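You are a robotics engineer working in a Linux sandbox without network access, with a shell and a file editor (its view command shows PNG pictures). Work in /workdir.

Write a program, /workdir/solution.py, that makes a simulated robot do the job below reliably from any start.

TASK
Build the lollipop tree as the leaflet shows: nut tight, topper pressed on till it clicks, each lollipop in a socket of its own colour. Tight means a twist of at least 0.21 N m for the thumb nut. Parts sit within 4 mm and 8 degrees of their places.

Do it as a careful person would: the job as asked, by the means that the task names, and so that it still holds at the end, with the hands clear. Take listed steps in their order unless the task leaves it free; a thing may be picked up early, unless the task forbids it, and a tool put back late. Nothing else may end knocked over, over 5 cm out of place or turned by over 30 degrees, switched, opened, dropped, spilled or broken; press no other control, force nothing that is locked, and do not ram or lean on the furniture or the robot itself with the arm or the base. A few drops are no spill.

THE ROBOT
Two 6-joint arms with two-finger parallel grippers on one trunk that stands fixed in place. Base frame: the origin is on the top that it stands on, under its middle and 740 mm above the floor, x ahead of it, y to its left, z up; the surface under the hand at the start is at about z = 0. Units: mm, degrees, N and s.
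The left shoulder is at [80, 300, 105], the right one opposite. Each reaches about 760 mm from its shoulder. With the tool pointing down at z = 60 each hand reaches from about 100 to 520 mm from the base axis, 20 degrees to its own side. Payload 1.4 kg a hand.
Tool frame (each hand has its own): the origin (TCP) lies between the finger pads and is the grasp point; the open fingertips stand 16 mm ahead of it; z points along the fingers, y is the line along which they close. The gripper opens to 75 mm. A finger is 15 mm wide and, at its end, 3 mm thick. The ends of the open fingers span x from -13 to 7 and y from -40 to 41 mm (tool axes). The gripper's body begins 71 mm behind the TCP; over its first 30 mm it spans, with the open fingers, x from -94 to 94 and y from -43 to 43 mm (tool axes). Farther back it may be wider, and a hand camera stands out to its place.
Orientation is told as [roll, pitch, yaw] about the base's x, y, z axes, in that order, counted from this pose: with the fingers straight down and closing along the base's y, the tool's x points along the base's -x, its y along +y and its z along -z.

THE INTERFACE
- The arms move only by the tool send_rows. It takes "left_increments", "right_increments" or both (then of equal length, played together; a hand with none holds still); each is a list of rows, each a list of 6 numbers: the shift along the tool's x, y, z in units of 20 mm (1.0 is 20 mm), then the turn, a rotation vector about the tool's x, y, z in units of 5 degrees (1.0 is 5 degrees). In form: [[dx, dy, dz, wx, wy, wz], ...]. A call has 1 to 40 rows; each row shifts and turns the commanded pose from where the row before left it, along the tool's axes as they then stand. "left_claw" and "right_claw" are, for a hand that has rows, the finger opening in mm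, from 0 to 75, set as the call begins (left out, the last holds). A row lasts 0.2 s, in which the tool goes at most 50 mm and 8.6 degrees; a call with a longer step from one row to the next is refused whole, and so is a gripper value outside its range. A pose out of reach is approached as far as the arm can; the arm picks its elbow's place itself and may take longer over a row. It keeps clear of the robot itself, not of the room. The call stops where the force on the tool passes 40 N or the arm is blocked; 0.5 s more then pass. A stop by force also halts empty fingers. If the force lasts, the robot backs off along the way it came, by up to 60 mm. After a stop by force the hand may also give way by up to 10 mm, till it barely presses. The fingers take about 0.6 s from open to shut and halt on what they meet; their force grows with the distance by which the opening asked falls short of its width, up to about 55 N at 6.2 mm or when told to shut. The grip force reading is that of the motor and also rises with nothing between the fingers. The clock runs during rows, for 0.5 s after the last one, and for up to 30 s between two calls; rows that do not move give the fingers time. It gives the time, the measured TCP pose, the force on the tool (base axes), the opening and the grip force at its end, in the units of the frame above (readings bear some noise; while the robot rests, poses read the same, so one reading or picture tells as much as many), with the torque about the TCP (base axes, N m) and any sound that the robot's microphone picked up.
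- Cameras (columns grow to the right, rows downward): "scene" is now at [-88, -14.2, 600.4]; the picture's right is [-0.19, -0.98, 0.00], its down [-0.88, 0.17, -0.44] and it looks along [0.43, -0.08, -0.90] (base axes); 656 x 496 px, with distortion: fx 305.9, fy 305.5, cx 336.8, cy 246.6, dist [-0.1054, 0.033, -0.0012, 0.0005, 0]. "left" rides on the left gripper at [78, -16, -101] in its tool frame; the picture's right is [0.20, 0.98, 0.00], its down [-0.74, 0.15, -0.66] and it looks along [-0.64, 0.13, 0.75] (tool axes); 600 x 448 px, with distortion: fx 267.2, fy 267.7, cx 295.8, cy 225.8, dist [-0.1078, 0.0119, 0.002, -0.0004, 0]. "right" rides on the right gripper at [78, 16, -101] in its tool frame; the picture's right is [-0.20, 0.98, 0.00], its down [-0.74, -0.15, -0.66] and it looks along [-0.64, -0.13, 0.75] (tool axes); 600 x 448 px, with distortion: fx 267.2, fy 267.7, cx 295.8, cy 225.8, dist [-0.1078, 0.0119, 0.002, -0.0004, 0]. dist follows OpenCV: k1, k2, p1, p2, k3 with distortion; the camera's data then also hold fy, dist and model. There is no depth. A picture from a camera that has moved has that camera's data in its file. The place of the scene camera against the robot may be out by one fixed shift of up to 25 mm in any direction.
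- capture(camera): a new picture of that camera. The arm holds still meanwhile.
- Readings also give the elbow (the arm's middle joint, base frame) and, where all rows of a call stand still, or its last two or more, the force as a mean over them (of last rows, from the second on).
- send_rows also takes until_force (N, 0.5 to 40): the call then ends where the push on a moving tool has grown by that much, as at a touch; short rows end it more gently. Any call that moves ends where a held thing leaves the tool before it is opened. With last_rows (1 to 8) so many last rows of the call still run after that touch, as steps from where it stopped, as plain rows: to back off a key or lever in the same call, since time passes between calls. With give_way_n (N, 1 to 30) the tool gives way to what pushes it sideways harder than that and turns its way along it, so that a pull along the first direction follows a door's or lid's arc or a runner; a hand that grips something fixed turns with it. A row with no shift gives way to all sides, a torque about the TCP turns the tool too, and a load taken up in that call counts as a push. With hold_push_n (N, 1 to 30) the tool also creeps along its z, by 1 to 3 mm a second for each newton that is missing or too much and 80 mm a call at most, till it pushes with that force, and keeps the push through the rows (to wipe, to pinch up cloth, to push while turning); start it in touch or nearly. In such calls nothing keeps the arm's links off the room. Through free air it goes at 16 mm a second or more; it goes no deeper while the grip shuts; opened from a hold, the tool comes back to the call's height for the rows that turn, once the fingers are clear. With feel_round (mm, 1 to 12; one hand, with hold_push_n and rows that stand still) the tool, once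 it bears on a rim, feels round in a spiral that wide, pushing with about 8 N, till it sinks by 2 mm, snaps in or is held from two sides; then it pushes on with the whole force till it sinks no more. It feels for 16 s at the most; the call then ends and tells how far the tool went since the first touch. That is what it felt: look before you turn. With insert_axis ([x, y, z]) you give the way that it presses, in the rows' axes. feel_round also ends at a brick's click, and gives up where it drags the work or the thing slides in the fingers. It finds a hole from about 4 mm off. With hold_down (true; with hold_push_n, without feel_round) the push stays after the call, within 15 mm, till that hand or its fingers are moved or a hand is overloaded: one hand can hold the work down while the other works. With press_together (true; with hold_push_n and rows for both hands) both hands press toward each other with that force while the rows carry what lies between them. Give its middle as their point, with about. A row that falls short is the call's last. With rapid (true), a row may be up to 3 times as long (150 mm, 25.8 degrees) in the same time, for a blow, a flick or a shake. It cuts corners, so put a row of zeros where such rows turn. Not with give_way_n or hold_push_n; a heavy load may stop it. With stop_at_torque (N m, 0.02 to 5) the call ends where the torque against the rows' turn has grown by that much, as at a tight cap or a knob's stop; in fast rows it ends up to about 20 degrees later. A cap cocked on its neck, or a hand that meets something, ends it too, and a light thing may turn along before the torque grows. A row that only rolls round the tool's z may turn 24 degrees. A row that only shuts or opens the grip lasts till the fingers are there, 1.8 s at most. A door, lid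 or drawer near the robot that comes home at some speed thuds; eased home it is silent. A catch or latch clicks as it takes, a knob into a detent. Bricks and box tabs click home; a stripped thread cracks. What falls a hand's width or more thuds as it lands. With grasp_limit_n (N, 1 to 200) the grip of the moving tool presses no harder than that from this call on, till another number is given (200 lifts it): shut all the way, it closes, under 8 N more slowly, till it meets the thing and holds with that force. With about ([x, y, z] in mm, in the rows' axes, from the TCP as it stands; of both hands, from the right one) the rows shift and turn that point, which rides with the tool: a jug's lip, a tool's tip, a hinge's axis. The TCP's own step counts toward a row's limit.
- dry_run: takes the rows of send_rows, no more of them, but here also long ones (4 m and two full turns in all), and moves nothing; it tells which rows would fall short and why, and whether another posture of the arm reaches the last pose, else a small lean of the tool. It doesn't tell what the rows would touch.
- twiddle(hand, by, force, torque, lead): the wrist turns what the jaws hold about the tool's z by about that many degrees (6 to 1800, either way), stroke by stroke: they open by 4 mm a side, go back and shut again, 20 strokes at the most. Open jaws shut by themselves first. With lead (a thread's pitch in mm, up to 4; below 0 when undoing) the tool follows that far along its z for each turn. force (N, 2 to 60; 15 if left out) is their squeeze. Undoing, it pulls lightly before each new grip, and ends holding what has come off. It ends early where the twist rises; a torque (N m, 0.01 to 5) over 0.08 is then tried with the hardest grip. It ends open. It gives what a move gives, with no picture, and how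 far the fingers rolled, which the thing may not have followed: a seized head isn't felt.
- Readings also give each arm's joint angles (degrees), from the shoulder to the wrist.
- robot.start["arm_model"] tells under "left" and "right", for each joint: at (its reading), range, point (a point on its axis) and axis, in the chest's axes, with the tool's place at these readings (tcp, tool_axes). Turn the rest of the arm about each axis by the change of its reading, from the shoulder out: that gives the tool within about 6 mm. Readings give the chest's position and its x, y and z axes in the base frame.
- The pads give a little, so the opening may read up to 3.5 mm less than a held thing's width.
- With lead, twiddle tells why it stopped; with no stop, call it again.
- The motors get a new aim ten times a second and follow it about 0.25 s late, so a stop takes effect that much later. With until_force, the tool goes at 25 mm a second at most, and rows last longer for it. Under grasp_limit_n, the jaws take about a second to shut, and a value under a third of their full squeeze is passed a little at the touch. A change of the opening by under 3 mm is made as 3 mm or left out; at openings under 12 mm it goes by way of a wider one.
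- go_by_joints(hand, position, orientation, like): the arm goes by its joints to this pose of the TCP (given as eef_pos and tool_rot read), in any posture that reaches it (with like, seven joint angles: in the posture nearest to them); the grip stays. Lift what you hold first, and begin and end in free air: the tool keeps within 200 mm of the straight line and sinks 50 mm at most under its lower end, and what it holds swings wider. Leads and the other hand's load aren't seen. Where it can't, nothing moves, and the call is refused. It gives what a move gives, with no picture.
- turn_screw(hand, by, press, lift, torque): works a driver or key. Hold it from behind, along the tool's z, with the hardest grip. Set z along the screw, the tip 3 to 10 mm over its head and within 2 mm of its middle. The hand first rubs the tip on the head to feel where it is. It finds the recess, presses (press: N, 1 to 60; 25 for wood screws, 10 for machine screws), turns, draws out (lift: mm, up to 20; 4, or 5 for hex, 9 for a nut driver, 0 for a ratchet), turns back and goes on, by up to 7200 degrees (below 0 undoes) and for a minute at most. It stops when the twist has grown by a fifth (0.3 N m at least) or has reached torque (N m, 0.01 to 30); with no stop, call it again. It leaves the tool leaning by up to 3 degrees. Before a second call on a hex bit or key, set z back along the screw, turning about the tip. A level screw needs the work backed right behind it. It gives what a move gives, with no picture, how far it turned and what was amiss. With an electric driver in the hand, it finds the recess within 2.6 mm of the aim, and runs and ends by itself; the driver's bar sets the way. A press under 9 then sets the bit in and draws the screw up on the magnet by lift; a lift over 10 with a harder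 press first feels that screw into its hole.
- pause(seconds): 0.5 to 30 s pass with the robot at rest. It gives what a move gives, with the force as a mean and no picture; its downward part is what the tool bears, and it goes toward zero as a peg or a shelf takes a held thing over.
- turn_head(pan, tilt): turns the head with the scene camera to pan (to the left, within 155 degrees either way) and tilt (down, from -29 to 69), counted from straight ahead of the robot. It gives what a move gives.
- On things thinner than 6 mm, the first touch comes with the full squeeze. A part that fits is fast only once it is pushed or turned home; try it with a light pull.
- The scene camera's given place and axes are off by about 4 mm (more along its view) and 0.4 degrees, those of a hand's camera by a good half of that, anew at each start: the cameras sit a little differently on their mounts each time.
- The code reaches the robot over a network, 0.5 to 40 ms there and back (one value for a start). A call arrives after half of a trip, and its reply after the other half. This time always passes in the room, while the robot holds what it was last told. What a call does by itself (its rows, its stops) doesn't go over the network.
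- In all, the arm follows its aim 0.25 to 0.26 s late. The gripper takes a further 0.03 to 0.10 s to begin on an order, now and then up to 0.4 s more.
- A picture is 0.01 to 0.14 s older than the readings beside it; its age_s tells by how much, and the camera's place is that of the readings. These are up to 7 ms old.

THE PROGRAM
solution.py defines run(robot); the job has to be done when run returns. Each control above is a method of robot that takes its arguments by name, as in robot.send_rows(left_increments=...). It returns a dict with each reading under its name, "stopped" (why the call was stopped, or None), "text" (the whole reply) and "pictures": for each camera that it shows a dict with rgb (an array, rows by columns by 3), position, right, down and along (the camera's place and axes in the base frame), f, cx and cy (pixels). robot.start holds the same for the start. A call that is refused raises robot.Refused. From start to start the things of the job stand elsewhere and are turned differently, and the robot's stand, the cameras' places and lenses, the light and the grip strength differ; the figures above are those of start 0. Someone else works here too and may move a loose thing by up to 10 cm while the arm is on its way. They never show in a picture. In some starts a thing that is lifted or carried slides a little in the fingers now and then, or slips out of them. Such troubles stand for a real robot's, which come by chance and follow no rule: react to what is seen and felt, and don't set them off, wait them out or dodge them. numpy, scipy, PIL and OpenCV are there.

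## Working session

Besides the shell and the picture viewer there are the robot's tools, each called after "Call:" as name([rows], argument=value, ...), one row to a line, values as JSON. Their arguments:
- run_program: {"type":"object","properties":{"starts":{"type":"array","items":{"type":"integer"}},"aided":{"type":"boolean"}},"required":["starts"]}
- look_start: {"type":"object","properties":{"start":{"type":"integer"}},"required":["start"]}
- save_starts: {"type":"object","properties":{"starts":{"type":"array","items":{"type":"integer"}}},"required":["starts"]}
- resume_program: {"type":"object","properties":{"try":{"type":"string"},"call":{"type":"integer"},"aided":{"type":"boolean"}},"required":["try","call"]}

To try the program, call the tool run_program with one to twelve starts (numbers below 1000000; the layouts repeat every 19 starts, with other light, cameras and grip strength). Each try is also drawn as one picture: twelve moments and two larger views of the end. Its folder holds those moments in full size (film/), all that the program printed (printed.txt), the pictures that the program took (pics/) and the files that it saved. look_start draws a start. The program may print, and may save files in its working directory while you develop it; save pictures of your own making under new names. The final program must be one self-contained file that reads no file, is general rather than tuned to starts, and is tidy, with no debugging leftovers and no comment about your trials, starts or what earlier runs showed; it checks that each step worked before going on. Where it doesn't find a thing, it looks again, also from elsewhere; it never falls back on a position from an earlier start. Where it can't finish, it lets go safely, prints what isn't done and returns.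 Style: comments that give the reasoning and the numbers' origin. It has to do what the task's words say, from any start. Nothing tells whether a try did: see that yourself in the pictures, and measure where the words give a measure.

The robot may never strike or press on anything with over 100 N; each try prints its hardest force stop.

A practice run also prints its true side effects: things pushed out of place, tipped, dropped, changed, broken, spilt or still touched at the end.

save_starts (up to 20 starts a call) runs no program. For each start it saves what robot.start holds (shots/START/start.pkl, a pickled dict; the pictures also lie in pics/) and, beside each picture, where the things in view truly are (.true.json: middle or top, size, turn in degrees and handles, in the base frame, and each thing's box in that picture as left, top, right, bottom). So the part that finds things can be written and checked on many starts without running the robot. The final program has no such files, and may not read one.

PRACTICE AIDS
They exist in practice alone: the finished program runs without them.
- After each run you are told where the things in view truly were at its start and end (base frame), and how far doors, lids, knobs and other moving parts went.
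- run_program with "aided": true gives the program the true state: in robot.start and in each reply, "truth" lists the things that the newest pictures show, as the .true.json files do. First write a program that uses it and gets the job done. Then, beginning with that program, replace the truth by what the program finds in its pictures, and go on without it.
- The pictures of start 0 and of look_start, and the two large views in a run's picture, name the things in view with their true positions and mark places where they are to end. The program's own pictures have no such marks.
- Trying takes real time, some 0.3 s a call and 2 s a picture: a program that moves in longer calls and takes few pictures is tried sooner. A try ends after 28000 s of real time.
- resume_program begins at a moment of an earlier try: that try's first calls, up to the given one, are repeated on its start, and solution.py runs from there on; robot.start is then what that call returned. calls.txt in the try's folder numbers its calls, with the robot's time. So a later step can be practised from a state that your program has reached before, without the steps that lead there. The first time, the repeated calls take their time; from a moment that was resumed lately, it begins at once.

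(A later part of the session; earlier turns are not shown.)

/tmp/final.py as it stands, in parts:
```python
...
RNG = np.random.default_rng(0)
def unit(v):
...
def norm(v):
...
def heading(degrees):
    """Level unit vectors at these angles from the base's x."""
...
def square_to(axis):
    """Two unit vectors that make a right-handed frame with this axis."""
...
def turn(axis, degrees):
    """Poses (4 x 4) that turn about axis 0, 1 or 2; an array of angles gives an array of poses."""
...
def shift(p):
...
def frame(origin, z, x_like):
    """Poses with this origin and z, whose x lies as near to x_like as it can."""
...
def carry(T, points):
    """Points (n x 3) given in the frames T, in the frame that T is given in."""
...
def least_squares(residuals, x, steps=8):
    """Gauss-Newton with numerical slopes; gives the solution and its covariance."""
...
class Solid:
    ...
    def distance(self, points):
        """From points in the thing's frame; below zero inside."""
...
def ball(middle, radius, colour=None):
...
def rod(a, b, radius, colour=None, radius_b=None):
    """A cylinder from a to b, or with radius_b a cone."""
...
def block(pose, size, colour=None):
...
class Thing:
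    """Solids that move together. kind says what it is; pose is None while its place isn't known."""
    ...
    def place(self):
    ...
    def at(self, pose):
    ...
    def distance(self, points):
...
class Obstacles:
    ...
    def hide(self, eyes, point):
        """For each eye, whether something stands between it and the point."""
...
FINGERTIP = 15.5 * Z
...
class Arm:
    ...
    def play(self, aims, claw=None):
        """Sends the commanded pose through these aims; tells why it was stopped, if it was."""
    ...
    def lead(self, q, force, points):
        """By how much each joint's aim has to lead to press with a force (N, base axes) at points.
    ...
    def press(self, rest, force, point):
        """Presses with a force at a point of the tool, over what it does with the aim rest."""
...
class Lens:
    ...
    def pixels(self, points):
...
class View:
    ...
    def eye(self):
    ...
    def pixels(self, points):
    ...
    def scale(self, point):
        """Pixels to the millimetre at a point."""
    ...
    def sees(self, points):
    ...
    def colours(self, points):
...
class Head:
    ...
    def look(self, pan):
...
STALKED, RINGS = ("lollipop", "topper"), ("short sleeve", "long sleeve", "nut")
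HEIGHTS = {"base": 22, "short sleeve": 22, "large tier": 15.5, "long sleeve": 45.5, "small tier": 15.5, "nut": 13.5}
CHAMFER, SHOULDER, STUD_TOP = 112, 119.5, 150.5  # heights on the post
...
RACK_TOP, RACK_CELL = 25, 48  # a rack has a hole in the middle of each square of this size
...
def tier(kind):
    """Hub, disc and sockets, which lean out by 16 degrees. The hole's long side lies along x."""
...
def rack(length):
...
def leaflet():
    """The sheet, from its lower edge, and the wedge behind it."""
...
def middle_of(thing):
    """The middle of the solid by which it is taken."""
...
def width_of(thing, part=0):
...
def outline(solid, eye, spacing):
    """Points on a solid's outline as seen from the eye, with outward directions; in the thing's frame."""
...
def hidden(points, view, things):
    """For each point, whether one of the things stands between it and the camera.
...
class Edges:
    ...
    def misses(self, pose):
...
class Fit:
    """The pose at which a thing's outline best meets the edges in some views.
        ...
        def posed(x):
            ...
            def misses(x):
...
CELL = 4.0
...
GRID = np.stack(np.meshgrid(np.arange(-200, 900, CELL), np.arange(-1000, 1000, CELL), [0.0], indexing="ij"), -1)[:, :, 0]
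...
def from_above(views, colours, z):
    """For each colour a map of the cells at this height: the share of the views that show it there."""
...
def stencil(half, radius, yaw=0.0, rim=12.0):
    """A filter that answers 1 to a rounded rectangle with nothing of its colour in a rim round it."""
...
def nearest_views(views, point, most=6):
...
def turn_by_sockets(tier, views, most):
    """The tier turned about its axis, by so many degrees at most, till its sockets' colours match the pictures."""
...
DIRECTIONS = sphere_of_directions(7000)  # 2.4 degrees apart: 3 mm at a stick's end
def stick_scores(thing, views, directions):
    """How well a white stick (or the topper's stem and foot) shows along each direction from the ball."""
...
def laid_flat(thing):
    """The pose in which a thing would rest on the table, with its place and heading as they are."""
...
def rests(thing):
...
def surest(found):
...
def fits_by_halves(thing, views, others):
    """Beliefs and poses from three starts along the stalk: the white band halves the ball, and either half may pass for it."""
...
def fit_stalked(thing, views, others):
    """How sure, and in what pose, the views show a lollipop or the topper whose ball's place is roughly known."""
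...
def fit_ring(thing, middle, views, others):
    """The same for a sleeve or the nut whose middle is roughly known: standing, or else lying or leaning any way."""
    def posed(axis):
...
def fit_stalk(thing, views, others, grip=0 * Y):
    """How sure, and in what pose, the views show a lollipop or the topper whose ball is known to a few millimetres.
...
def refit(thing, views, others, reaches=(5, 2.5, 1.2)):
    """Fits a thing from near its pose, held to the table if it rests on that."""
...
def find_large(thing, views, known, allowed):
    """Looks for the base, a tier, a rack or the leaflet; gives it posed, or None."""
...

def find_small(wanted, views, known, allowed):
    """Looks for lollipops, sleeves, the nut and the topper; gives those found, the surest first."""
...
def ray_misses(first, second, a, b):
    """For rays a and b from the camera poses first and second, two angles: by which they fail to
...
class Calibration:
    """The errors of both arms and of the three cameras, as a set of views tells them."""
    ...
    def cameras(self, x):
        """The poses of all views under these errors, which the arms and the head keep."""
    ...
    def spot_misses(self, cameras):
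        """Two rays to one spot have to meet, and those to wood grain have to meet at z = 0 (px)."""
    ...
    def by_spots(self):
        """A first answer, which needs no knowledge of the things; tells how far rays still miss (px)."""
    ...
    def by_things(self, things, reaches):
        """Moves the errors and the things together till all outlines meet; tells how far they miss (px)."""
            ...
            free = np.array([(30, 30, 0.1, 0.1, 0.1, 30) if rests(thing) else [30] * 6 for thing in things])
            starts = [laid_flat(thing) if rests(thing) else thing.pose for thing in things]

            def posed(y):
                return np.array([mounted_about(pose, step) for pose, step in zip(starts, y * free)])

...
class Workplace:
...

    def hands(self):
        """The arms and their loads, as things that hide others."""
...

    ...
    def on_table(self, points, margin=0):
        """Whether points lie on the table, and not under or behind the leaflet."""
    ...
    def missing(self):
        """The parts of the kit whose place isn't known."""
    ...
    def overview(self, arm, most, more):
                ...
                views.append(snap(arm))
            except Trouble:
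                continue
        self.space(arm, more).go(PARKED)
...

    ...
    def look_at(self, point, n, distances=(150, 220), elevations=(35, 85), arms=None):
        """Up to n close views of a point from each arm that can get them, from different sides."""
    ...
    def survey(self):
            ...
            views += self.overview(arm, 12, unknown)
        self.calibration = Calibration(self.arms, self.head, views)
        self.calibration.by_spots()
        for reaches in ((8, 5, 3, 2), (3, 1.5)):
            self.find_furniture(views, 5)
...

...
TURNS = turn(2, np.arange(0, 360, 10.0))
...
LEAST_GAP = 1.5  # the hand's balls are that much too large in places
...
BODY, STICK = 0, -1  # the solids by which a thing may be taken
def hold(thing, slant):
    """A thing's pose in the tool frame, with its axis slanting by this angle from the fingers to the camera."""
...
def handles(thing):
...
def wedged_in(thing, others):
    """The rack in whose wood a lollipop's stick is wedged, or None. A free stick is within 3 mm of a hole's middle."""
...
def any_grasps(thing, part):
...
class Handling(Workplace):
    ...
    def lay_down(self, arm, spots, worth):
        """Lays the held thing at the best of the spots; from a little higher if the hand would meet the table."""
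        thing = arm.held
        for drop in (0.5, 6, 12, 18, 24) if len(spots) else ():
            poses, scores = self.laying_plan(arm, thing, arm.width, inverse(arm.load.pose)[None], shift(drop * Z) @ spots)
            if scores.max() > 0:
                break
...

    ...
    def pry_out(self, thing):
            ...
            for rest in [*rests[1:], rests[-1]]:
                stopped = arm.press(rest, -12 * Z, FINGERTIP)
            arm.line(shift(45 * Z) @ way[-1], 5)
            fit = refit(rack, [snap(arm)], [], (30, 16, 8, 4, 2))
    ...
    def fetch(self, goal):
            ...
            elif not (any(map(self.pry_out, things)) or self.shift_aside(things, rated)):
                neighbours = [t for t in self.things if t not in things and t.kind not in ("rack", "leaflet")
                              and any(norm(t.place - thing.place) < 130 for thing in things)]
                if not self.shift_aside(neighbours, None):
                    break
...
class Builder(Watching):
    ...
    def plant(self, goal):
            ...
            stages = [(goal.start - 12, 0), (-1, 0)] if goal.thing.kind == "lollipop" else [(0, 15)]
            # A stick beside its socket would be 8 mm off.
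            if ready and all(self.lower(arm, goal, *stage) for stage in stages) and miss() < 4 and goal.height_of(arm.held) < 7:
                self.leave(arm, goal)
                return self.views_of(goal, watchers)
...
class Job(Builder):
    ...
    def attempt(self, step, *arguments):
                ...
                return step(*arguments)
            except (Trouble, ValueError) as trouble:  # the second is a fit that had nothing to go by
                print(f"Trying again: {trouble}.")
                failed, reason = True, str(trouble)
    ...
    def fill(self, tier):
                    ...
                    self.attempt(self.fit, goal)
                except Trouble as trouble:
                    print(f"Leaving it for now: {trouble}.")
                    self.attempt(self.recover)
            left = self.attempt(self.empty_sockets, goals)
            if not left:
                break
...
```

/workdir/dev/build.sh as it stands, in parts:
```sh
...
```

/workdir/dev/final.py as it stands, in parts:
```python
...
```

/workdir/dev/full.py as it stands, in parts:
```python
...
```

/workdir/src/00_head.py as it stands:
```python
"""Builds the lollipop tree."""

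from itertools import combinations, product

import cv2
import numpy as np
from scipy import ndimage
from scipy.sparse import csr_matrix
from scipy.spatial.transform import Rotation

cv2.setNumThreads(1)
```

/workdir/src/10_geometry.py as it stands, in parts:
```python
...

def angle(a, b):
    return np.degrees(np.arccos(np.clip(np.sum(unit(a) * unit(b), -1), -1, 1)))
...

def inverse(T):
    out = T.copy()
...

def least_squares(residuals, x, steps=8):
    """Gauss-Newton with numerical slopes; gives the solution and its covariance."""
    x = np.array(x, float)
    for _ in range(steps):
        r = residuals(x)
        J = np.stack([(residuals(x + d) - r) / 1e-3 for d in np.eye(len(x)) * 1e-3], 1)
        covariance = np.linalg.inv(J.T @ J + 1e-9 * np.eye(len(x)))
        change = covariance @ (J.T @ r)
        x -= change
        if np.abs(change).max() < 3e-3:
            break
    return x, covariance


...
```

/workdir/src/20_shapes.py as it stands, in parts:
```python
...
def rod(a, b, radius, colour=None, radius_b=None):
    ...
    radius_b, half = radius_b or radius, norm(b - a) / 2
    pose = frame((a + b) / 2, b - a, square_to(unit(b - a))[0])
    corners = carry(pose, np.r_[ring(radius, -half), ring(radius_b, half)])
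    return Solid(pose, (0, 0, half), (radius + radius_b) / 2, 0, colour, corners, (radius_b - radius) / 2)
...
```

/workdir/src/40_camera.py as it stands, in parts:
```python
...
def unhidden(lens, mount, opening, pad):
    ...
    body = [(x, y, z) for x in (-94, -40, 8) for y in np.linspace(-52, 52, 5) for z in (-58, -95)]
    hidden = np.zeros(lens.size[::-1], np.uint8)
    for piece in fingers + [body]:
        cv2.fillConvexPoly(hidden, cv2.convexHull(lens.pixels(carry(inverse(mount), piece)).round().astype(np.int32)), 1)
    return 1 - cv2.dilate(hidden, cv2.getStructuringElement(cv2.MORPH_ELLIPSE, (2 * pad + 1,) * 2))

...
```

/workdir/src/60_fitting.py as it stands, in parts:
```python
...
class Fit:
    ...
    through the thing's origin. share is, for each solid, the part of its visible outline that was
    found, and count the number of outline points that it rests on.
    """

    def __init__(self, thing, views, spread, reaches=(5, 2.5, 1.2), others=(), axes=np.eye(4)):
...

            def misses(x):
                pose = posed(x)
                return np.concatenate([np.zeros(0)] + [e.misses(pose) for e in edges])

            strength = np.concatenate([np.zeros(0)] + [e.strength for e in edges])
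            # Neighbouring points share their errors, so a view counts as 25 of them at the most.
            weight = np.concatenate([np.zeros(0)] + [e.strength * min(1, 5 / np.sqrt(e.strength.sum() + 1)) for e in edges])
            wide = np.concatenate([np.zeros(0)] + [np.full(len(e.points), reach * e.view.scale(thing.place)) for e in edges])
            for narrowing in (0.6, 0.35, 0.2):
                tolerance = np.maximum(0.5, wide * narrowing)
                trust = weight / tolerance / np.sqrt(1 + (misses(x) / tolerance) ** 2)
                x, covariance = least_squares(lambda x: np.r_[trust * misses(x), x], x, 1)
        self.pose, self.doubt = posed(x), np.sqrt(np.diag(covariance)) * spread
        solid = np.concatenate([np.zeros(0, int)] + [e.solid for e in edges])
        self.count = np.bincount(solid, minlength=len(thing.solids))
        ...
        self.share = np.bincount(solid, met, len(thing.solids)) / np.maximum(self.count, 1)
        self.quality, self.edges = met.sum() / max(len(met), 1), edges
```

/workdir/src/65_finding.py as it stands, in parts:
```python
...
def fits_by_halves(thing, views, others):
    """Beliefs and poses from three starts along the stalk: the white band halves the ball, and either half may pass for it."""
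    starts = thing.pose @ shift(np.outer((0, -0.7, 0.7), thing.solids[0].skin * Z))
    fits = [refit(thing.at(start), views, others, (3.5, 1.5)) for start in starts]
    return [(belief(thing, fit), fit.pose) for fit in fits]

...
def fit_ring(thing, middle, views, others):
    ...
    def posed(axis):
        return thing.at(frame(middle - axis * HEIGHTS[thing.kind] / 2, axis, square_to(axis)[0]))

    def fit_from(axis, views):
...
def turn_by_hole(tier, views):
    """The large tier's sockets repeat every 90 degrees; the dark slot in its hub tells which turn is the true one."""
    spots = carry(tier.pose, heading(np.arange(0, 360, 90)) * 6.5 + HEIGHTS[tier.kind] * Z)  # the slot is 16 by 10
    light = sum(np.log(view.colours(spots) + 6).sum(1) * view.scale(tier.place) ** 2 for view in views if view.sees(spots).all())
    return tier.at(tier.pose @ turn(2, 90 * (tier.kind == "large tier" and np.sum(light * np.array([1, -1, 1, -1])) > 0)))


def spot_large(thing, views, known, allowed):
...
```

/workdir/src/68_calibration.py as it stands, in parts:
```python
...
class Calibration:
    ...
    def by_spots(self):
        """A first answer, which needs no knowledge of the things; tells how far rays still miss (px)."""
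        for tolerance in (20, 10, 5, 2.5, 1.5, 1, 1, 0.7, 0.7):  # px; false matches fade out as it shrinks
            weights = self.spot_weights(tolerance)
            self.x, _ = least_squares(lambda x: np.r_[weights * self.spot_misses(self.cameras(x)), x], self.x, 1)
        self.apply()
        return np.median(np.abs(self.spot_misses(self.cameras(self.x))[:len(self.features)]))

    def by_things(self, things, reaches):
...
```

```bash
cd /workdir; cp -r src dev/old/src_060; for f in src/*.py; do awk -v f=${f:4:2} 'length>120 && $0 !~ /^ *(log|ck|dump)\(/ {print f": "length": "$0}' $f; done
```

```text
20: 124:     pedestal = [block(np.eye(4), np.array([74, length, 2 * height]) + 2 * pad) for length, height in ((202, 10), (140, 35))]
40: 121:         cv2.fillConvexPoly(hidden, cv2.convexHull(lens.pixels(carry(inverse(mount), piece)).round().astype(np.int32)), 1)
50: 124:     solids = [ball((0, 0, 0), 12.6, colour), rod(12 * Z, 22.3 * Z, 2.5, colour, 5.3), rod(22.3 * Z, 77.2 * Z, 1.9, "white")]
50: 131:     return Thing("rack", [block(shift(RACK_TOP / 2 * Z), (length, 90, RACK_TOP), "pine")], colour="pine", name=f"{length} mm rack")
50: 123:     solids = [block(turn(1, 22.4) @ shift((2, 0, 146)), (4, 420, 292), "white"), block(shift((90, 0, 60)), (80, 420, 120))]
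60: 123:         pieces = [(k, *outline(solid, eye, max(1.5, 2.5 / scale))) for k, solid in enumerate(thing.solids) if solid.colour]
60: 124:             weight = np.concatenate([np.zeros(0)] + [e.strength * min(1, 5 / np.sqrt(e.strength.sum() + 1)) for e in edges])
60: 125:             wide = np.concatenate([np.zeros(0)] + [np.full(len(e.points), reach * e.view.scale(thing.place)) for e in edges])
65: 121: GRID = np.stack(np.meshgrid(np.arange(-200, 900, CELL), np.arange(-1000, 1000, CELL), [0.0], indexing="ij"), -1)[:, :, 0]
65: 127:     """Beliefs and poses from three starts along the stalk: the white band halves the ball, and either half may pass for it."""
65: 121:     axis = DIRECTIONS[possible][(stick_scores(thing, views, DIRECTIONS[possible]) + 0.05 * (tip[possible] < 3)).argmax()]
65: 128:         found += [fit_stalk(thing.at(frame(thing.place, way * axis, square_to(axis)[0])), views[:4], others) for way in (-1, 1)]
65: 125:         return refit(thing.at(Fit(posed(axis), views, (6, 6, 10, 20, 20, 20), (9, 5), others).pose), views, others, (3, 1.2))
65: 138:     radius, white = 30 - distances.min(0)[:, None], np.array([solid.colour == "white" for solid in thing.solids[1:]])[distances.argmin(0)]
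65: 132:             sides, points = sides + np.interp(swings, tried, ndimage.maximum_filter1d(scores, 3 if step > 1 else 1)), points + count
65: 129:     light = sum(np.log(view.colours(spots) + 6).sum(1) * view.scale(tier.place) ** 2 for view in views if view.sees(spots).all())
65: 122:     return tier.at(tier.pose @ turn(2, 90 * (tier.kind == "large tier" and np.sum(light * np.array([1, -1, 1, -1])) > 0)))
65: 138:         fits = [Fit(turn_by_sockets(thing.at(pose), views, most), views, (12, 12, 12, 12, 12, 6), (14, 8, 4, 2), known) for pose in tilts]
65: 130:                  for solids in [[s for s in thing.solids if s.colour == colour or s.colour == "brass" == thing.colour]] if solids]
65: 138:             other.distance(middle_of(thing.at(pose))) > (-6 if other.kind == "trunk" else 3) for other in others if other.kind != "rack")]
68: 123:         good = (two_best[:, 0] < 0.6 * two_best[:, 1]) & (np.abs(ray_misses(views[i].pose, views[j].pose, a, b)[0]) < 0.12)
68: 123:         _, fitting = cv2.findEssentialMat(a[:, :2] / a[:, 2:], b[:, :2] / b[:, 2:], np.eye(3), cv2.RANSAC, 0.99, 0.004, 60)
68: 121:                       e.strength * min(1, 4 / np.sqrt(e.strength.sum())), e.points, e.pixels, e.normal][e.strength > 0.2]
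68: 125:                 local, found = carry((inverse(cameras)[:, None] @ poses)[where, which], points[:, None])[:, 0], pixels.copy()
68: 128:                 change = np.linalg.solve((J.T @ J).toarray() + np.eye(n + y.size), J.T @ (trust * r) + np.r_[self.x, y.ravel()])
70: 122:         found = find_large(leaflet(), views, self.room, self.on_table(GRID) & (GRID[..., 0] > self.tree[0].place[0] + 80))
70: 129:             miss = self.calibration.by_things([t for t in self.tree + self.things if t.kind not in ("leaflet", "rack")], reaches)
75: 122:         grasps.append(pose @ TURNS @ inverse(np.array([hold(thing, slant) for slant in (-70, -50, -25, 0, 25)]))[:, None])
75: 121:         self.thing, self.parent, self.pose, self.start, self.slides, self.mark = thing, parent, pose, start, slides, mark
80: 123:         gaps, outs = self.clearances(arm, thing, grasps, part, self.play, wanted & (wedged_in(thing, self.things) is None))
80: 127:         scores = np.where(gaps > LEAST_GAP, 2 * np.minimum(gaps, 6), -99) - askew(thing, grasps, part) - 2 * (outs[..., 2] < 1)
80: 124:         poses = shift(places) @ turn(2, RNG.uniform(0, 360, n)) @ laid_flat(thing.at(turn(1, 90 * (thing.kind in STALKED))))
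80: 122:             scores = np.sort(np.where(gaps > 4, 2 * np.minimum(gaps, 6) + fitting[:, turns], -99).reshape(len(poses), -1))
80: 123:         cramped = np.max([np.maximum(0, 200 - norm(poses[:, :3, 3] - t.place)) for t in self.room if t.kind == "trunk"], 0)
80: 128:                 laying = self.laying_plan(arm, thing, width_of(thing, part), inverse(thing.pose) @ grasps[good], spots[near])[1]
80: 139:         neighbours = [t for t in self.things if t is not thing and t.kind not in ("leaflet", "rack") and norm(t.place - thing.place) < 220]
80: 126:         if norm(grasp[:3, 3] - self.failed[-1][:3, 3]) > 3 and self.clearances(arm, thing, grasp[None], part, play)[0][0] < 0:
80: 122:             poses, scores = self.laying_plan(arm, thing, arm.width, inverse(arm.load.pose)[None], shift(drop * Z) @ spots)
80: 125:                 _, plan = max([self.best_shift(thing, rated) for thing in things] + [(-999, None)], key=lambda plan: plan[0])
80: 121:                 rack.pose, arm.load, arm.width = fit.pose, thing.at(inverse(way[0]) @ thing.pose), width_of(thing, STICK)
80: 121:         walled = [thing for thing in near if all(self.grasp_scores(arm, thing, any_grasps(thing, part), part).max() < -20
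85: 128:         spots = [(a * x, b * y, CHAMFER + 1) for x, y in ((6.5, 0), (6.5, 3), (0, 7), (3, 7)) for a in (-1, 1) for b in (-1, 1)]
85: 133:         fits = [Fit(Thing("chamfer", thing.solids[3:], rough), [view], (2, 2, 0.1, 0.1, 0.1, 10), (2.5, 1.2, 0.8)) for view in views]
85: 121:         shown = sum(~blocking.hide(eyes, end + goal.out * up) * worth for up, worth in ((-6, 0.4), (12, 0.4), (32, 0.2)))
85: 128:             if ready and all(self.lower(arm, goal, *stage) for stage in stages) and miss() < 4 and goal.height_of(arm.held) < 7:
90: 123:         return views and self.sits(goal, views) or self.sits(goal, self.look_at(goal.seat[:3, 3], 2, (170, 240), (20, 60)))
```

```bash
cd /workdir; cat dev/sub.py; python - <<'E'
exec(open('/workdir/dev/sub.py').read())
sub('00','''"""Builds the lollipop tree."""
''','''"""Builds the lollipop tree.

The leaflet's order: on the base's post go the short sleeve, the large tier, the long sleeve and the
small tier. The thumb nut is screwed down on them, the topper is pressed onto the stud, and then each
lollipop goes into a socket of its colour, the lower tier first.

The readings are some millimetres and degrees off, and a stick has about a millimetre of play. So the
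program first looks over the table with all three cameras, and works out the arms' and cameras' errors
from what those pictures share. From then on it keeps a map of all things as simple solids. Each grasp
and each way is planned clear of that map; each part is looked at again before it is taken, in the
hand, and in its seat; and a step that fails is tried again after a new look.

Lengths are in mm and angles in degrees. A pose is a 4 x 4 matrix, in the base frame unless told otherwise.
"""
''')
sub('10','''    """Gauss-Newton with numerical slopes; gives the solution and its covariance."""
    x = np.array(x, float)
    for _ in range(steps):
        r = residuals(x)
        J = np.stack([(residuals(x + d) - r) / 1e-3 for d in np.eye(len(x)) * 1e-3], 1)
        covariance = np.linalg.inv(J.T @ J + 1e-9 * np.eye(len(x)))
        change = covariance @ (J.T @ r)
        x -= change
        if np.abs(change).max() < 3e-3:
            break
    return x, covariance
''','''    """One Gauss-Newton step, with numerical slopes, toward the least squares of the residuals."""
    r = residuals(x)
    J = np.stack([(residuals(x + d) - r) / 1e-3 for d in np.eye(len(x)) * 1e-3], 1)
    return x - np.linalg.solve(J.T @ J + 1e-9 * np.eye(len(x)), J.T @ r)
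''')
sub('10','def least_squares(residuals, x, steps=8):','def improved(residuals, x):')
sub('60','x, covariance = least_squares(lambda x: np.r_[trust * misses(x), x], x, 1)','x = improved(lambda x: np.r_[trust * misses(x), x], x)')
sub('60','self.pose, self.doubt = posed(x), np.sqrt(np.diag(covariance)) * spread','self.pose = posed(x)')
sub('60','self.quality, self.edges = met.sum() / max(len(met), 1), edges','self.quality = met.sum() / max(len(met), 1)')
sub('60','''    found, and count the number of outline points that it rests on.
''','''    found, and count the number of outline points that it rests on; quality is that part for the whole.
    The edges are sought within each of the reaches (mm) in turn.
''')
sub('68','self.x, _ = least_squares(lambda x: np.r_[weights * self.spot_misses(self.cameras(x)), x], self.x, 1)','self.x = improved(lambda x: np.r_[weights * self.spot_misses(self.cameras(x)), x], self.x)')
sub('68','''        return np.median(np.abs(self.spot_misses(self.cameras(self.x))[:len(self.features)]))
''','')
sub('68','which needs no knowledge of the things; tells how far rays still miss (px).','which needs no knowledge of the things.')
sub('20','''    pedestal = [block(np.eye(4), np.array([74, length, 2 * height]) + 2 * pad) for length, height in ((202, 10), (140, 35))]
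''','''    pedestal = [block(np.eye(4), np.array(size) + 2 * pad) for size in ((74, 202, 20), (74, 140, 70))]
''')
sub('40','''        cv2.fillConvexPoly(hidden, cv2.convexHull(lens.pixels(carry(inverse(mount), piece)).round().astype(np.int32)), 1)
''','''        pixels = lens.pixels(carry(inverse(mount), piece)).round().astype(np.int32)
        cv2.fillConvexPoly(covered, cv2.convexHull(pixels), 1)
''')
sub('40','hidden = np.zeros(lens.size[::-1], np.uint8)','covered = np.zeros(lens.size[::-1], np.uint8)')
sub('40','cv2.dilate(hidden,','cv2.dilate(covered,')
sub('50','''    solids = [ball((0, 0, 0), 12.6, colour), rod(12 * Z, 22.3 * Z, 2.5, colour, 5.3), rod(22.3 * Z, 77.2 * Z, 1.9, "white")]
''','''    solids = [ball((0, 0, 0), 12.6, colour), rod(12 * Z, 22.3 * Z, 2.5, colour, 5.3),
              rod(22.3 * Z, 77.2 * Z, 1.9, "white")]
''')
sub('50','''    return Thing("rack", [block(shift(RACK_TOP / 2 * Z), (length, 90, RACK_TOP), "pine")], colour="pine", name=f"{length} mm rack")
''','''    solids = [block(shift(RACK_TOP / 2 * Z), (length, 90, RACK_TOP), "pine")]
    return Thing("rack", solids, colour="pine", name=f"{length} mm rack")
''')
sub('50','''    solids = [block(turn(1, 22.4) @ shift((2, 0, 146)), (4, 420, 292), "white"), block(shift((90, 0, 60)), (80, 420, 120))]
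''','''    solids = [block(turn(1, 22.4) @ shift((2, 0, 146)), (4, 420, 292), "white"),
              block(shift((90, 0, 60)), (80, 420, 120))]
''')
sub('60','''        pieces = [(k, *outline(solid, eye, max(1.5, 2.5 / scale))) for k, solid in enumerate(thing.solids) if solid.colour]
''','''        spacing = max(1.5, 2.5 / scale)  # mm; points nearer than 2.5 px would tell the same
        pieces = [(k, *outline(solid, eye, spacing)) for k, solid in enumerate(thing.solids) if solid.colour]
''')
sub('60','''            def misses(x):
                pose = posed(x)
                return np.concatenate([np.zeros(0)] + [e.misses(pose) for e in edges])

            strength = np.concatenate([np.zeros(0)] + [e.strength for e in edges])
''','''            def misses(x):
                pose = posed(x)
                return joined(e.misses(pose) for e in edges)

            strength = joined(e.strength for e in edges)
''')
sub('60','''np.concatenate([np.zeros(0)] + [e.strength * min(1, 5 / np.sqrt(e.strength.sum() + 1)) for e in edges])''','''joined(e.strength * min(1, 5 / np.sqrt(e.strength.sum() + 1)) for e in edges)''')
sub('60','''np.concatenate([np.zeros(0)] + [np.full(len(e.points), reach * e.view.scale(thing.place)) for e in edges])''','''joined(np.full(len(e.points), reach * e.view.scale(thing.place)) for e in edges)''')
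sub('60','''np.concatenate([np.zeros(0, int)] + [e.solid for e in edges])''','''joined(e.solid for e in edges).astype(int)''')
sub('60','''            for narrowing in (0.6, 0.35, 0.2):
''','''            for narrowing in (0.6, 0.35, 0.2):  # edges of other things fade out as the tolerance shrinks
''')
sub('10','''def angle(a, b):''','''def joined(arrays):
    return np.concatenate([np.zeros(0), *arrays])


def angle(a, b):''')
sub('65','''GRID = np.stack(np.meshgrid(np.arange(-200, 900, CELL), np.arange(-1000, 1000, CELL), [0.0], indexing="ij"), -1)[:, :, 0]

# How far a first guess may be out (see Fit), for a thing that rests on the table and for any other.
RESTING, LOOSE = (6, 6, 0.3, 0.2, 0.2, 6), (6, 6, 6, 6, 6, 6)
''','''GRID = np.moveaxis(np.mgrid[-200:900:CELL, -1000:1000:CELL, 0:1], 0, -1)[:, :, 0]

RESTING = (6, 6, 0.3, 0.2, 0.2, 6)  # how far a first guess may be out (see Fit) for a thing on the table
''')
sub('65','''    """Beliefs and poses from three starts along the stalk: the white band halves the ball, and either half may pass for it."""
''','''    """Beliefs and poses from three guesses along the stalk.

    The white band halves the ball, and either half may pass for the whole.
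    """
''')
sub('65','''    starts = thing.pose @ shift(np.outer((0, -0.7, 0.7), thing.solids[0].skin * Z))
    fits = [refit(thing.at(start), views, others, (3.5, 1.5)) for start in starts]
''','''    guesses = thing.pose @ shift(np.outer((0, -0.7, 0.7), thing.solids[0].skin * Z))
    fits = [refit(thing.at(guess), views, others, (3.5, 1.5)) for guess in guesses]
''')
sub('65','''    axis = DIRECTIONS[possible][(stick_scores(thing, views, DIRECTIONS[possible]) + 0.05 * (tip[possible] < 3)).argmax()]
    found = fits_by_halves(thing.at(frame(thing.place, axis, square_to(axis)[0])), views, others)
''','''    scores = stick_scores(thing, views, DIRECTIONS[possible]) + 0.05 * (tip[possible] < 3)
    found = fits_by_halves(thing.at(along(thing.place, DIRECTIONS[possible][scores.argmax()])), views, others)
''')
sub('65','''        found += [fit_stalk(thing.at(frame(thing.place, way * axis, square_to(axis)[0])), views[:4], others) for way in (-1, 1)]
''','''        found += [fit_stalk(thing.at(along(thing.place, way * axis)), views[:4], others) for way in (-1, 1)]
''')
sub('65','''        return thing.at(frame(middle - axis * HEIGHTS[thing.kind] / 2, axis, square_to(axis)[0]))
''','''        return thing.at(along(middle - axis * HEIGHTS[thing.kind] / 2, axis))
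''')
sub('20','''    pose = frame((a + b) / 2, b - a, square_to(unit(b - a))[0])
''','''    pose = along((a + b) / 2, unit(b - a))
''')
sub('10','''def inverse(T):''','''def along(origin, axis):
    """A pose with this origin and z, for a round thing, whose turn doesn't matter."""
    return frame(origin, axis, square_to(axis)[0])


def inverse(T):''')
sub('65','''        return refit(thing.at(Fit(posed(axis), views, (6, 6, 10, 20, 20, 20), (9, 5), others).pose), views, others, (3, 1.2))
''','''        rough = Fit(posed(axis), views, (6, 6, 10, 20, 20, 20), (9, 5), others)
        return refit(thing.at(rough.pose), views, others, (3, 1.2))
''')
sub('65','''    radius, white = 30 - distances.min(0)[:, None], np.array([solid.colour == "white" for solid in thing.solids[1:]])[distances.argmin(0)]
''','''    radius = 30 - distances.min(0)[:, None]
    white = np.array([solid.colour == "white" for solid in thing.solids[1:]])[distances.argmin(0)]
''')
sub('65','''            sides, points = sides + np.interp(swings, tried, ndimage.maximum_filter1d(scores, 3 if step > 1 else 1)), points + count
''','''            sides = sides + np.interp(swings, tried, ndimage.maximum_filter1d(scores, 3 if step > 1 else 1))
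            points += count
''')
sub('65','''    spots = carry(tier.pose, heading(np.arange(0, 360, 90)) * 6.5 + HEIGHTS[tier.kind] * Z)  # the slot is 16 by 10
    light = sum(np.log(view.colours(spots) + 6).sum(1) * view.scale(tier.place) ** 2 for view in views if view.sees(spots).all())
    return tier.at(tier.pose @ turn(2, 90 * (tier.kind == "large tier" and np.sum(light * np.array([1, -1, 1, -1])) > 0)))
''','''    spots = carry(tier.pose, heading(np.arange(0, 360, 90)) * 6.5 + HEIGHTS[tier.kind] * Z)  # the slot is 16 by 10
    lighter_along_x = sum(np.log(view.colours(spots) + 6).sum(1) @ [1, -1, 1, -1] * view.scale(tier.place) ** 2
                          for view in views if view.sees(spots).all())
    return tier.at(tier.pose @ turn(2, 90 * (tier.kind == "large tier" and lighter_along_x > 0)))
''')
sub('65','''        fits = [Fit(turn_by_sockets(thing.at(pose), views, most), views, (12, 12, 12, 12, 12, 6), (14, 8, 4, 2), known) for pose in tilts]
''','''        guesses = [turn_by_sockets(thing.at(pose), views, most) for pose in tilts]
        fits = [Fit(guess, views, (12, 12, 12, 12, 12, 6), (14, 8, 4, 2), known) for guess in guesses]
''')
E
grep -n "along" src/*.py | grep -v '"""\|#' | cut -c1-170
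```

```text
def sub(f,a,b):
    f='/workdir/src/'+[x for x in __import__('os').listdir('/workdir/src') if x.startswith(f)][0]
    s=open(f).read(); assert s.count(a)==1,(f,a,s.count(a)); open(f,'w').write(s.replace(a,b))
def cut(f,a,b,new):
    "replace from the start of a up to the start of b (None: the end)"
    f='/workdir/src/'+[x for x in __import__('os').listdir('/workdir/src') if x.startswith(f)][0]
    s=open(f).read(); assert s.count(a)==1,(f,a,s.count(a)); i=s.index(a); j=s.index(b,i+1) if b else len(s); open(f,'w').write(s[:i]+new+s[j:])
src/10_geometry.py:73:def along(origin, axis):
src/20_shapes.py:41:    pose = along((a + b) / 2, unit(b - a))
src/40_camera.py:58:        self.given = frame(picture["position"], picture["along"], picture["right"])
src/60_fitting.py:25:    along = np.clip((a * da + b * db) / (da * da + db * db), 0, 1)
src/60_fitting.py:26:    return np.clip(2 - 1.5 * np.hypot(a - along * da, b - along * db) / width, 0, 1)
src/60_fitting.py:133:    spread tells how far the present pose may be out: mm along and degrees about the given axes,
src/65_finding.py:95:    along = np.linspace(26, length_of(thing) - 4, 8)
src/65_finding.py:102:        points = thing.place + directions[:, None] * along[:, None]
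src/65_finding.py:162:    found = fits_by_halves(thing.at(along(thing.place, DIRECTIONS[possible][scores.argmax()])), views, others)
src/65_finding.py:165:        found += [fit_stalk(thing.at(along(thing.place, way * axis)), views[:4], others) for way in (-1, 1)]
src/65_finding.py:172:        return thing.at(along(middle - axis * HEIGHTS[thing.kind] / 2, axis))
src/65_finding.py:208:    It is even along its length and has edges, of any kind, on both sides; they are read this far to
src/65_finding.py:211:    along = np.linspace(thing.solids[0].skin + 3, length_of(thing) - 1, 24)[:, None]
src/65_finding.py:212:    distances = np.array([solid.distance(Z * along + 30 * X) for solid in thing.solids[1:]])
src/65_finding.py:215:    shown, sight = ~hidden(thing.place + thing.axis * along, view, others), unit(thing.place - view.eye)
src/65_finding.py:218:    middles = thing.place + axes * along + across * (1 - along / length_of(thing)) * beside[..., None, None]
src/65_finding.py:227:    return (scores - 0.3 * beside**2).max(0), (shown & view.sees(thing.place + thing.axis * along)).sum()
src/65_finding.py:287:    lighter_along_x = sum(np.log(view.colours(spots) + 6).sum(1) @ [1, -1, 1, -1] * view.scale(tier.place) ** 2
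src/65_finding.py:289:    return tier.at(tier.pose @ turn(2, 90 * (tier.kind == "large tier" and lighter_along_x > 0)))
src/75_planning.py:77:    along the grain, so the roll goes that way, toward the rack's middle. At 72 degrees its end is out.
src/75_planning.py:85:    along = rack.pose[:3, 0] * np.sign((rack.place - thing.place) @ rack.pose[:3, 0])
src/75_planning.py:86:    hinges = frame(carry(grasps, TIP_CORNERS)[:, 0], Z, along)
src/75_planning.py:87:    rolls = turn(1, np.linspace(0, 72 + np.degrees(np.arcsin(thing.axis @ along)), 15))
src/75_planning.py:112:        held = np.array([shift((-1, 0, 11.5)) @ turn(1, slant) @ shift(-along * Z)
src/75_planning.py:113:                         for slant in (-130, -110, -90, -70, -50, 50, 70, 90, 110, 130) for along in (33, 44, 55, 66)])
src/80_handling.py:20:        That way is straight up, or else back along the fingers; from a rack it is along the stick.
```

```bash
cd /workdir; sed -i -E 's/\balong\((origin|\(a \+ b\)|thing\.place|middle)/pointing(\1/' src/*.py; grep -n "pointing(" src/*.py | wc -l; grep -n "[^a-z_]along(" src/*.py; python - <<'E'
exec(open('/workdir/dev/sub.py').read())
cut('65','def find_small(wanted, views, known, allowed):',None,'''def colour_leads(colours, heights, views, allowed):
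    """Places at these heights where the views agree on a ball-sized patch of a colour; the likeliest first."""
    leads = []
    for z in heights:
        for colour, shares in zip(colours, from_above(views, colours, z)):
            scores = cv2.filter2D(shares, -1, stencil((0, 0), 18 if colour == "pink" else 12.5, rim=8)) * allowed
            peaks = (scores > 0.22) & (scores == ndimage.maximum_filter(scores, 5))
            leads += [(score + 0.15 * (z < 20), colour, point + Z * z) for score, point in zip(scores[peaks], GRID[peaks])]
    return [lead[1:] for lead in sorted(leads, key=lambda lead: -lead[0])]


def accounted_for(colour, point, views, things):
    """Whether most of these views see a known thing of this colour on their line of sight through the point."""
    alike = [Thing("", [solid for solid in thing.solids if solid.colour == colour or solid.colour == "brass"], thing.pose)
             for thing in things]
    rays = [point + unit(point - view.eye) * np.arange(-110, 111, 5.0)[:, None] for view in views]
    return np.mean([any(thing.solids and thing.distance(ray).min() < 4 for thing in alike) for ray in rays]) > 0.6


def has_room(thing, others):
    """Whether a thing's middle lies outside the others. A rack has holes, and the trunk's shape is padded."""
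    return all(other.distance(middle_of(thing)) > (-6 if other.kind == "trunk" else 3)
               for other in others if other.kind != "rack")


def find_small(wanted, views, known, allowed):
    """Looks for lollipops, sleeves, the nut and the topper; gives those found, the surest first."""
    # Such a thing lies on the table, leans on a rack or stands in one, or has fallen onto a tier.
    heights = [13, 38, 60, 84] + [122, 145] * any(thing.kind == "small tier" and thing.place[2] > 50 for thing in known)
    colours = sorted({"yellow" if thing.colour == "brass" else thing.colour for thing in wanted})
    found = []
    for colour, point in colour_leads(colours, heights, views, allowed):
        others = known + [thing for _, thing in found]
        near = nearest_views([view for view in views if view.sees(point) and not hidden(
            point + 25 * unit(view.eye - point)[None], view, others)[0]], point)
        if not near or accounted_for(colour, point, near, others):
            continue
        guesses = []
        choice = {t.name: t for t in wanted if t.colour == colour or (t.colour, colour) == ("brass", "yellow")}
        for thing in sorted(choice.values(), key=lambda thing: thing.kind in RINGS):
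            if thing.kind in STALKED:
                guesses.append((*fit_stalked(thing.at(shift(point)), near, others), thing))
                if 0.15 < guesses[-1][0] < 0.6 and point[2] < 20:  # it may have rolled between the pictures
                    sure, pose = fit_stalked(thing.at(shift(point)), near[:1], others)
                    guesses += [(sure, pose, thing)] * int(sure > 0.75 and rests(thing.at(pose)))
            elif all(guess[0] < 0.8 for guess in guesses):
                guesses.append((*fit_ring(thing, point, near, others), thing))
        guesses = [(sure, thing.at(pose)) for sure, pose, thing in guesses
                   if sure > 0.45 and has_room(thing.at(pose), others)]
        if guesses:
            found.append(surest(guesses))
    return sorted(found, key=lambda guess: -guess[0])
''')
sub('65','''            leads += [(score + 0.15 * (z < 20), colour, point + Z * z) for score, point in zip(scores[peaks], GRID[peaks])]
''','''            scores += 0.15 * (z < 20)  # most things lie on the table
            leads += [(score, colour, point + Z * z) for score, point in zip(scores[peaks], GRID[peaks])]
''')
sub('65','''    alike = [Thing("", [solid for solid in thing.solids if solid.colour == colour or solid.colour == "brass"], thing.pose)
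             for thing in things]
''','''    alike = [Thing("", [solid for solid in thing.solids if solid.colour in (colour, "brass")], thing.pose)
             for thing in things]
''')
sub('68','''        good = (two_best[:, 0] < 0.6 * two_best[:, 1]) & (np.abs(ray_misses(views[i].pose, views[j].pose, a, b)[0]) < 0.12)
''','''        skew = ray_misses(views[i].pose, views[j].pose, a, b)[0]
        good = (two_best[:, 0] < 0.6 * two_best[:, 1]) & (np.abs(skew) < np.radians(7))
''')
sub('68','''        _, fitting = cv2.findEssentialMat(a[:, :2] / a[:, 2:], b[:, :2] / b[:, 2:], np.eye(3), cv2.RANSAC, 0.99, 0.004, 60)
''','''        flat_a, flat_b = a[:, :2] / a[:, 2:], b[:, :2] / b[:, 2:]
        _, fitting = cv2.findEssentialMat(flat_a, flat_b, np.eye(3), cv2.RANSAC, 0.99, 0.004, 60)  # 0.004 is 1 px
''')
sub('68','''                      e.strength * min(1, 4 / np.sqrt(e.strength.sum())), e.points, e.pixels, e.normal][e.strength > 0.2]
''','''                      e.strength * min(1, 4 / np.sqrt(e.strength.sum())),
                      e.points, e.pixels, e.normal][e.strength > 0.2]
''')
sub('68','''                local, found = carry((inverse(cameras)[:, None] @ poses)[where, which], points[:, None])[:, 0], pixels.copy()
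''','''                local = carry((inverse(cameras)[:, None] @ poses)[where, which], points[:, None])[:, 0]
                found = pixels.copy()
''')
sub('68','''                change = np.linalg.solve((J.T @ J).toarray() + np.eye(n + y.size), J.T @ (trust * r) + np.r_[self.x, y.ravel()])
''','''                change = np.linalg.solve((J.T @ J).toarray() + np.eye(n + y.size),
                                         J.T @ (trust * r) + np.r_[self.x, y.ravel()])
''')
sub('68','''            starts = [laid_flat(thing) if rests(thing) else thing.pose for thing in things]
''','''            guesses = [laid_flat(thing) if rests(thing) else thing.pose for thing in things]
''')
sub('68','zip(starts, y * free)','zip(guesses, y * free)')
sub('70','''        found = find_large(leaflet(), views, self.room, self.on_table(GRID) & (GRID[..., 0] > self.tree[0].place[0] + 80))
''','''        behind = GRID[..., 0] > self.tree[0].place[0] + 80  # beyond the base's rim
        found = find_large(leaflet(), views, self.room, self.on_table(GRID) & behind)
''')
sub('70','''        self.calibration = Calibration(self.arms, self.head, views)
        self.calibration.by_spots()
''','''        calibration = Calibration(self.arms, self.head, views)
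        calibration.by_spots()
''')
sub('70','''            miss = self.calibration.by_things([t for t in self.tree + self.things if t.kind not in ("leaflet", "rack")], reaches)
        if miss > 1:
''','''            miss = calibration.by_things(self.tree + self.loose_parts(), reaches)
        if miss > 1:  # px; a true outline is found to a third of that
''')
sub('70','''    def hands(self):''','''    def loose_parts(self):
        return [thing for thing in self.things if thing.kind not in ("leaflet", "rack")]

    def hands(self):''')
sub('75','''        grasps.append(pose @ TURNS @ inverse(np.array([hold(thing, slant) for slant in (-70, -50, -25, 0, 25)]))[:, None])
''','''        held = np.array([hold(thing, slant) for slant in (-70, -50, -25, 0, 25)])
        grasps.append(pose @ TURNS @ inverse(held)[:, None])
''')
sub('75','''        self.thing, self.parent, self.pose, self.start, self.slides, self.mark = thing, parent, pose, start, slides, mark
''','''        self.thing, self.parent, self.pose = thing, parent, pose
        self.start, self.slides, self.mark = start, slides, mark
''')
sub('80','''        gaps, outs = self.clearances(arm, thing, grasps, part, self.play, wanted & (wedged_in(thing, self.things) is None))
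        scores = np.where(gaps > LEAST_GAP, 2 * np.minimum(gaps, 6), -99) - askew(thing, grasps, part) - 2 * (outs[..., 2] < 1)
''','''        wanted = wanted & (wedged_in(thing, self.things) is None)
        gaps, outs = self.clearances(arm, thing, grasps, part, self.play, wanted)
        scores = np.where(gaps > LEAST_GAP, 2 * np.minimum(gaps, 6), -99)  # 6 mm is all the room that it needs
        scores = scores - askew(thing, grasps, part) - 2 * (outs[..., 2] < 1)
''')
sub('80','''        poses = shift(places) @ turn(2, RNG.uniform(0, 360, n)) @ laid_flat(thing.at(turn(1, 90 * (thing.kind in STALKED))))
''','''        lying = laid_flat(thing.at(turn(1, 90 * (thing.kind in STALKED))))
        poses = shift(places) @ turn(2, RNG.uniform(0, 360, n)) @ lying
''')
sub('80','''            scores = np.sort(np.where(gaps > 4, 2 * np.minimum(gaps, 6) + fitting[:, turns], -99).reshape(len(poses), -1))
''','''            scores = np.where(gaps > 4, 2 * np.minimum(gaps, 6) + fitting[:, turns], -99)
            scores = np.sort(scores.reshape(len(poses), -1))
''')
sub('80','''        cramped = np.max([np.maximum(0, 200 - norm(poses[:, :3, 3] - t.place)) for t in self.room if t.kind == "trunk"], 0)
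        return poses, worth - cramped / 5 - norm(poses[:, :3, 3] - thing.place) / 100
''','''        # Near the robot's own body the controller may bar a hand.
        from_trunk = np.min([norm(poses[:, :3, 3] - t.place) for t in self.room if t.kind == "trunk"], 0)
        return poses, worth - np.maximum(0, 200 - from_trunk) / 5 - norm(poses[:, :3, 3] - thing.place) / 100
''')
sub('80','''                laying = self.laying_plan(arm, thing, width_of(thing, part), inverse(thing.pose) @ grasps[good], spots[near])[1]
''','''                held = inverse(thing.pose) @ grasps[good]
                laying = self.laying_plan(arm, thing, width_of(thing, part), held, spots[near])[1]
''')
sub('80','''        neighbours = [t for t in self.things if t is not thing and t.kind not in ("leaflet", "rack") and norm(t.place - thing.place) < 220]
''','''        neighbours = [t for t in self.loose_parts() if t is not thing and norm(t.place - thing.place) < 220]
''')
sub('80','''        if norm(grasp[:3, 3] - self.failed[-1][:3, 3]) > 3 and self.clearances(arm, thing, grasp[None], part, play)[0][0] < 0:
''','''        moved = norm(grasp[:3, 3] - self.failed[-1][:3, 3]) > 3
        if moved and self.clearances(arm, thing, grasp[None], part, play)[0][0] < 0:
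''')
sub('80','''        thing = arm.held
        for drop in (0.5, 6, 12, 18, 24) if len(spots) else ():
            poses, scores = self.laying_plan(arm, thing, arm.width, inverse(arm.load.pose)[None], shift(drop * Z) @ spots)
''','''        thing, held = arm.held, inverse(arm.load.pose)[None]
        for drop in (0.5, 6, 12, 18, 24) if len(spots) else ():
            poses, scores = self.laying_plan(arm, thing, arm.width, held, shift(drop * Z) @ spots)
''')
sub('80','''                _, plan = max([self.best_shift(thing, rated) for thing in things] + [(-999, None)], key=lambda plan: plan[0])
''','''                _, plan = surest([self.best_shift(thing, rated) for thing in things] + [(-999, None)])
''')
sub('80','''                rack.pose, arm.load, arm.width = fit.pose, thing.at(inverse(way[0]) @ thing.pose), width_of(thing, STICK)
''','''                rack.pose = fit.pose
                arm.load, arm.width = thing.at(inverse(way[0]) @ thing.pose), width_of(thing, STICK)
''')
sub('80','''                stopped = arm.press(rest, -12 * Z, FINGERTIP)
                log("bear", stopped and stopped[:20], ''','''                arm.press(rest, -12 * Z, FINGERTIP)
                log("bear", (arm.reply["stopped"] or "")[:20], ''')
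sub('80','''        walled = [thing for thing in near if all(self.grasp_scores(arm, thing, any_grasps(thing, part), part).max() < -20
                                                 for arm, part in product(self.arms, handles(thing)))]
''','''        walled = [thing for thing in near
                  if all(self.grasp_scores(arm, thing, any_grasps(thing, part), part).max() < -20
                         for arm, part in product(self.arms, handles(thing)))]
''')
sub('80','''                neighbours = [t for t in self.things if t not in things and t.kind not in ("rack", "leaflet")
                              and any(norm(t.place - thing.place) < 130 for thing in things)]
''','''                neighbours = [t for t in self.loose_parts()
                              if t not in things and any(norm(t.place - thing.place) < 130 for thing in things)]
''')
sub('85','''        spots = [(a * x, b * y, CHAMFER + 1) for x, y in ((6.5, 0), (6.5, 3), (0, 7), (3, 7)) for a in (-1, 1) for b in (-1, 1)]
''','''        # Eight spots on the two chamfers, and eight beside the post's long sides.
        spots = [(a * x, b * y, CHAMFER + 1)
                 for x, y in ((6.5, 0), (6.5, 3), (0, 7), (3, 7)) for a, b in product((-1, 1), repeat=2)]
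''')
sub('85','''        fits = [Fit(Thing("chamfer", thing.solids[3:], rough), [view], (2, 2, 0.1, 0.1, 0.1, 10), (2.5, 1.2, 0.8)) for view in views]
''','''        chamfer = Thing("chamfer", thing.solids[3:], rough)
        fits = [Fit(chamfer, [view], (2, 2, 0.1, 0.1, 0.1, 10), (2.5, 1.2, 0.8)) for view in views]
''')
sub('85','''        shown = sum(~blocking.hide(eyes, end + goal.out * up) * worth for up, worth in ((-6, 0.4), (12, 0.4), (32, 0.2)))
''','''        worths = {-6: 0.4, 12: 0.4, 32: 0.2}  # by the height over its end: the mouth, and two points of the stalk
        shown = sum(~blocking.hide(eyes, end + goal.out * up) * worth for up, worth in worths.items())
''')
sub('85','''            # A stick beside its socket would be 8 mm off.
            if ready and all(self.lower(arm, goal, *stage) for stage in stages) and miss() < 4 and goal.height_of(arm.held) < 7:
''','''            down = ready and all(self.lower(arm, goal, *stage) for stage in stages)
            if down and miss() < 4 and goal.height_of(arm.held) < 7:  # a stick beside its socket would be 8 mm off
''')
sub('90','''        return views and self.sits(goal, views) or self.sits(goal, self.look_at(goal.seat[:3, 3], 2, (170, 240), (20, 60)))
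''','''        if views and self.sits(goal, views):
            return True
        return self.sits(goal, self.look_at(goal.seat[:3, 3], 2, (170, 240), (20, 60)))
''')
sub('90','''            except Trouble:
                if not tries_left:''','''            except (Trouble, ValueError):
                if not tries_left:''')
sub('90','''    except Trouble as trouble:
        print(f"Giving up: {trouble}.")
    finally:
        job.finish()
''','''    except Exception as trouble:  # whatever it was, the hands still have to be cleared
        print(f"Giving up: {trouble}.")
        log("GAVE UP", _tb.format_exc())
    job.finish()
''')
sub('90','''            except Trouble as trouble:
                print(f"While clearing''','''            except (Trouble, ValueError) as trouble:
                print(f"While clearing''')
E
sed -i 's/\bsurest(/best_of(/g' src/*.py; grep -n "def best_of" -A2 src/65*; python dev/final.py /tmp/final.py; python dev/lint.py /tmp/final.py; awk 'length>120' /tmp/final.py; grep -n "^def \|^class \|^    def " /tmp/final.py | wc -l; python - <<'E'
import ast
t=ast.parse(open('/tmp/final.py').read())
print([n.name for n in ast.walk(t) if isinstance(n,(ast.FunctionDef,ast.ClassDef)) and not ast.get_docstring(n) and n.end_lineno-n.lineno>3 and n.name!='__init__'])
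E
```

```text
5
136:def best_of(found):
137-    return max(found, key=lambda one: one[0])
138-
2807 lines
unused def run
attr only stored []
long lines Counter()
262
['shift', 'inverse', 'run', 'note', 'gap', 'pixels', 'fit_from', 'apply', 'attempt', 'build', 'free', 'set_and_press', 'misses']
```

```bash
cd /workdir; cat > /tmp/r1.py <<'E'
exec(open('/workdir/dev/lib.py').read())
def log(*a): pass
def ck(*a): raise StopIteration
run=sys.argv[1]; L=readlog(run)
class R:
    start=L[0][2]; Refused=KeyError; i=0
    def __getattr__(s,n):
        def f(**k):
            s.i+=1; name,kw,r=L[s.i]; assert name==n,(s.i,name,n)
            if n=='send_rows':
                key=[x for x in k if 'incr' in x][0]; d=np.abs(np.array(k[key])-kw[key]).max() if len(k[key])==len(kw[key]) else 99
                if d>1e-3: print('differs',s.i,d)
            r=dict(r); r['pictures']={c:pic(p) for c,p in (r.get('pictures') or {}).items()}; return r
        return f
w=Job(R()); t=time.time()
try: w.build()
except StopIteration: pass
o=ck_load(glob.glob(f'/workdir/runs/{run}/ck_*_survey.pkl')[0])
print(round(time.time()-t),len(w.things),len(o.things),w.missing(),[round(min(norm(a.place-b.place) for b in o.things if b.name==a.name),2) for a in w.things])
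E
python /tmp/r1.py 060_start19 & (timeout 560 python dev/dry.py 0 7 > /tmp/dry.txt 2>&1); wait; cat /tmp/dry.txt
```

```text
86 23 23 [] [np.float64(0.19), np.float64(0.08), np.float64(0.08), np.float64(0.14), np.float64(0.14), np.float64(0.15), np.float64(0.1), np.float64(0.18), np.float64(0.15), np.float64(0.16), np.float64(0.06), np.float64(0.14), np.float64(0.02), np.float64(0.1), np.float64(0.11), np.float64(0.12), np.float64(0.07), np.float64(0.03), np.float64(0.17), np.float64(0.15), np.float64(0.04), np.float64(0.17), np.float64(0.91)]
layout 0 []
kdir/dev/dry.py", line 61, in <module>
    try: whole(w)
         ~~~~~^^^
  File "/workdir/dev/dry.py", line 56, in whole
    for g in w.socket_goals(t): put(w,g)
                                ~~~^^^^^
  File "/workdir/dev/dry.py", line 35, in put
    arm=w.fetch(goal); w.bring(arm,goal)
  File "/workdir/src/80_handling.py", line 329, in fetch
    elif not (any(map(self.pry_out, things)) or self.shift_aside(things, rated)):
              ~~~^^^^^^^^^^^^^^^^^^^^^^^^^^^
  File "/workdir/src/80_handling.py", line 263, in pry_out
    plan = rack and self.pries_left and self.prying_plan(thing, rack)
                    ^^^^^^^^^^^^^^^
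AttributeError: 'Job' object has no attribute 'pries_left'

  cpu 14 clock 344
layout 7 []
  cpu 35 clock 786
```

```bash
cd /workdir; rm -f dev/resume.txt; dev/build.sh hook.py full.py; rm -rf dev/old/src_061; cp -r src dev/old/src_061
```

```text
2896 solution.py
```

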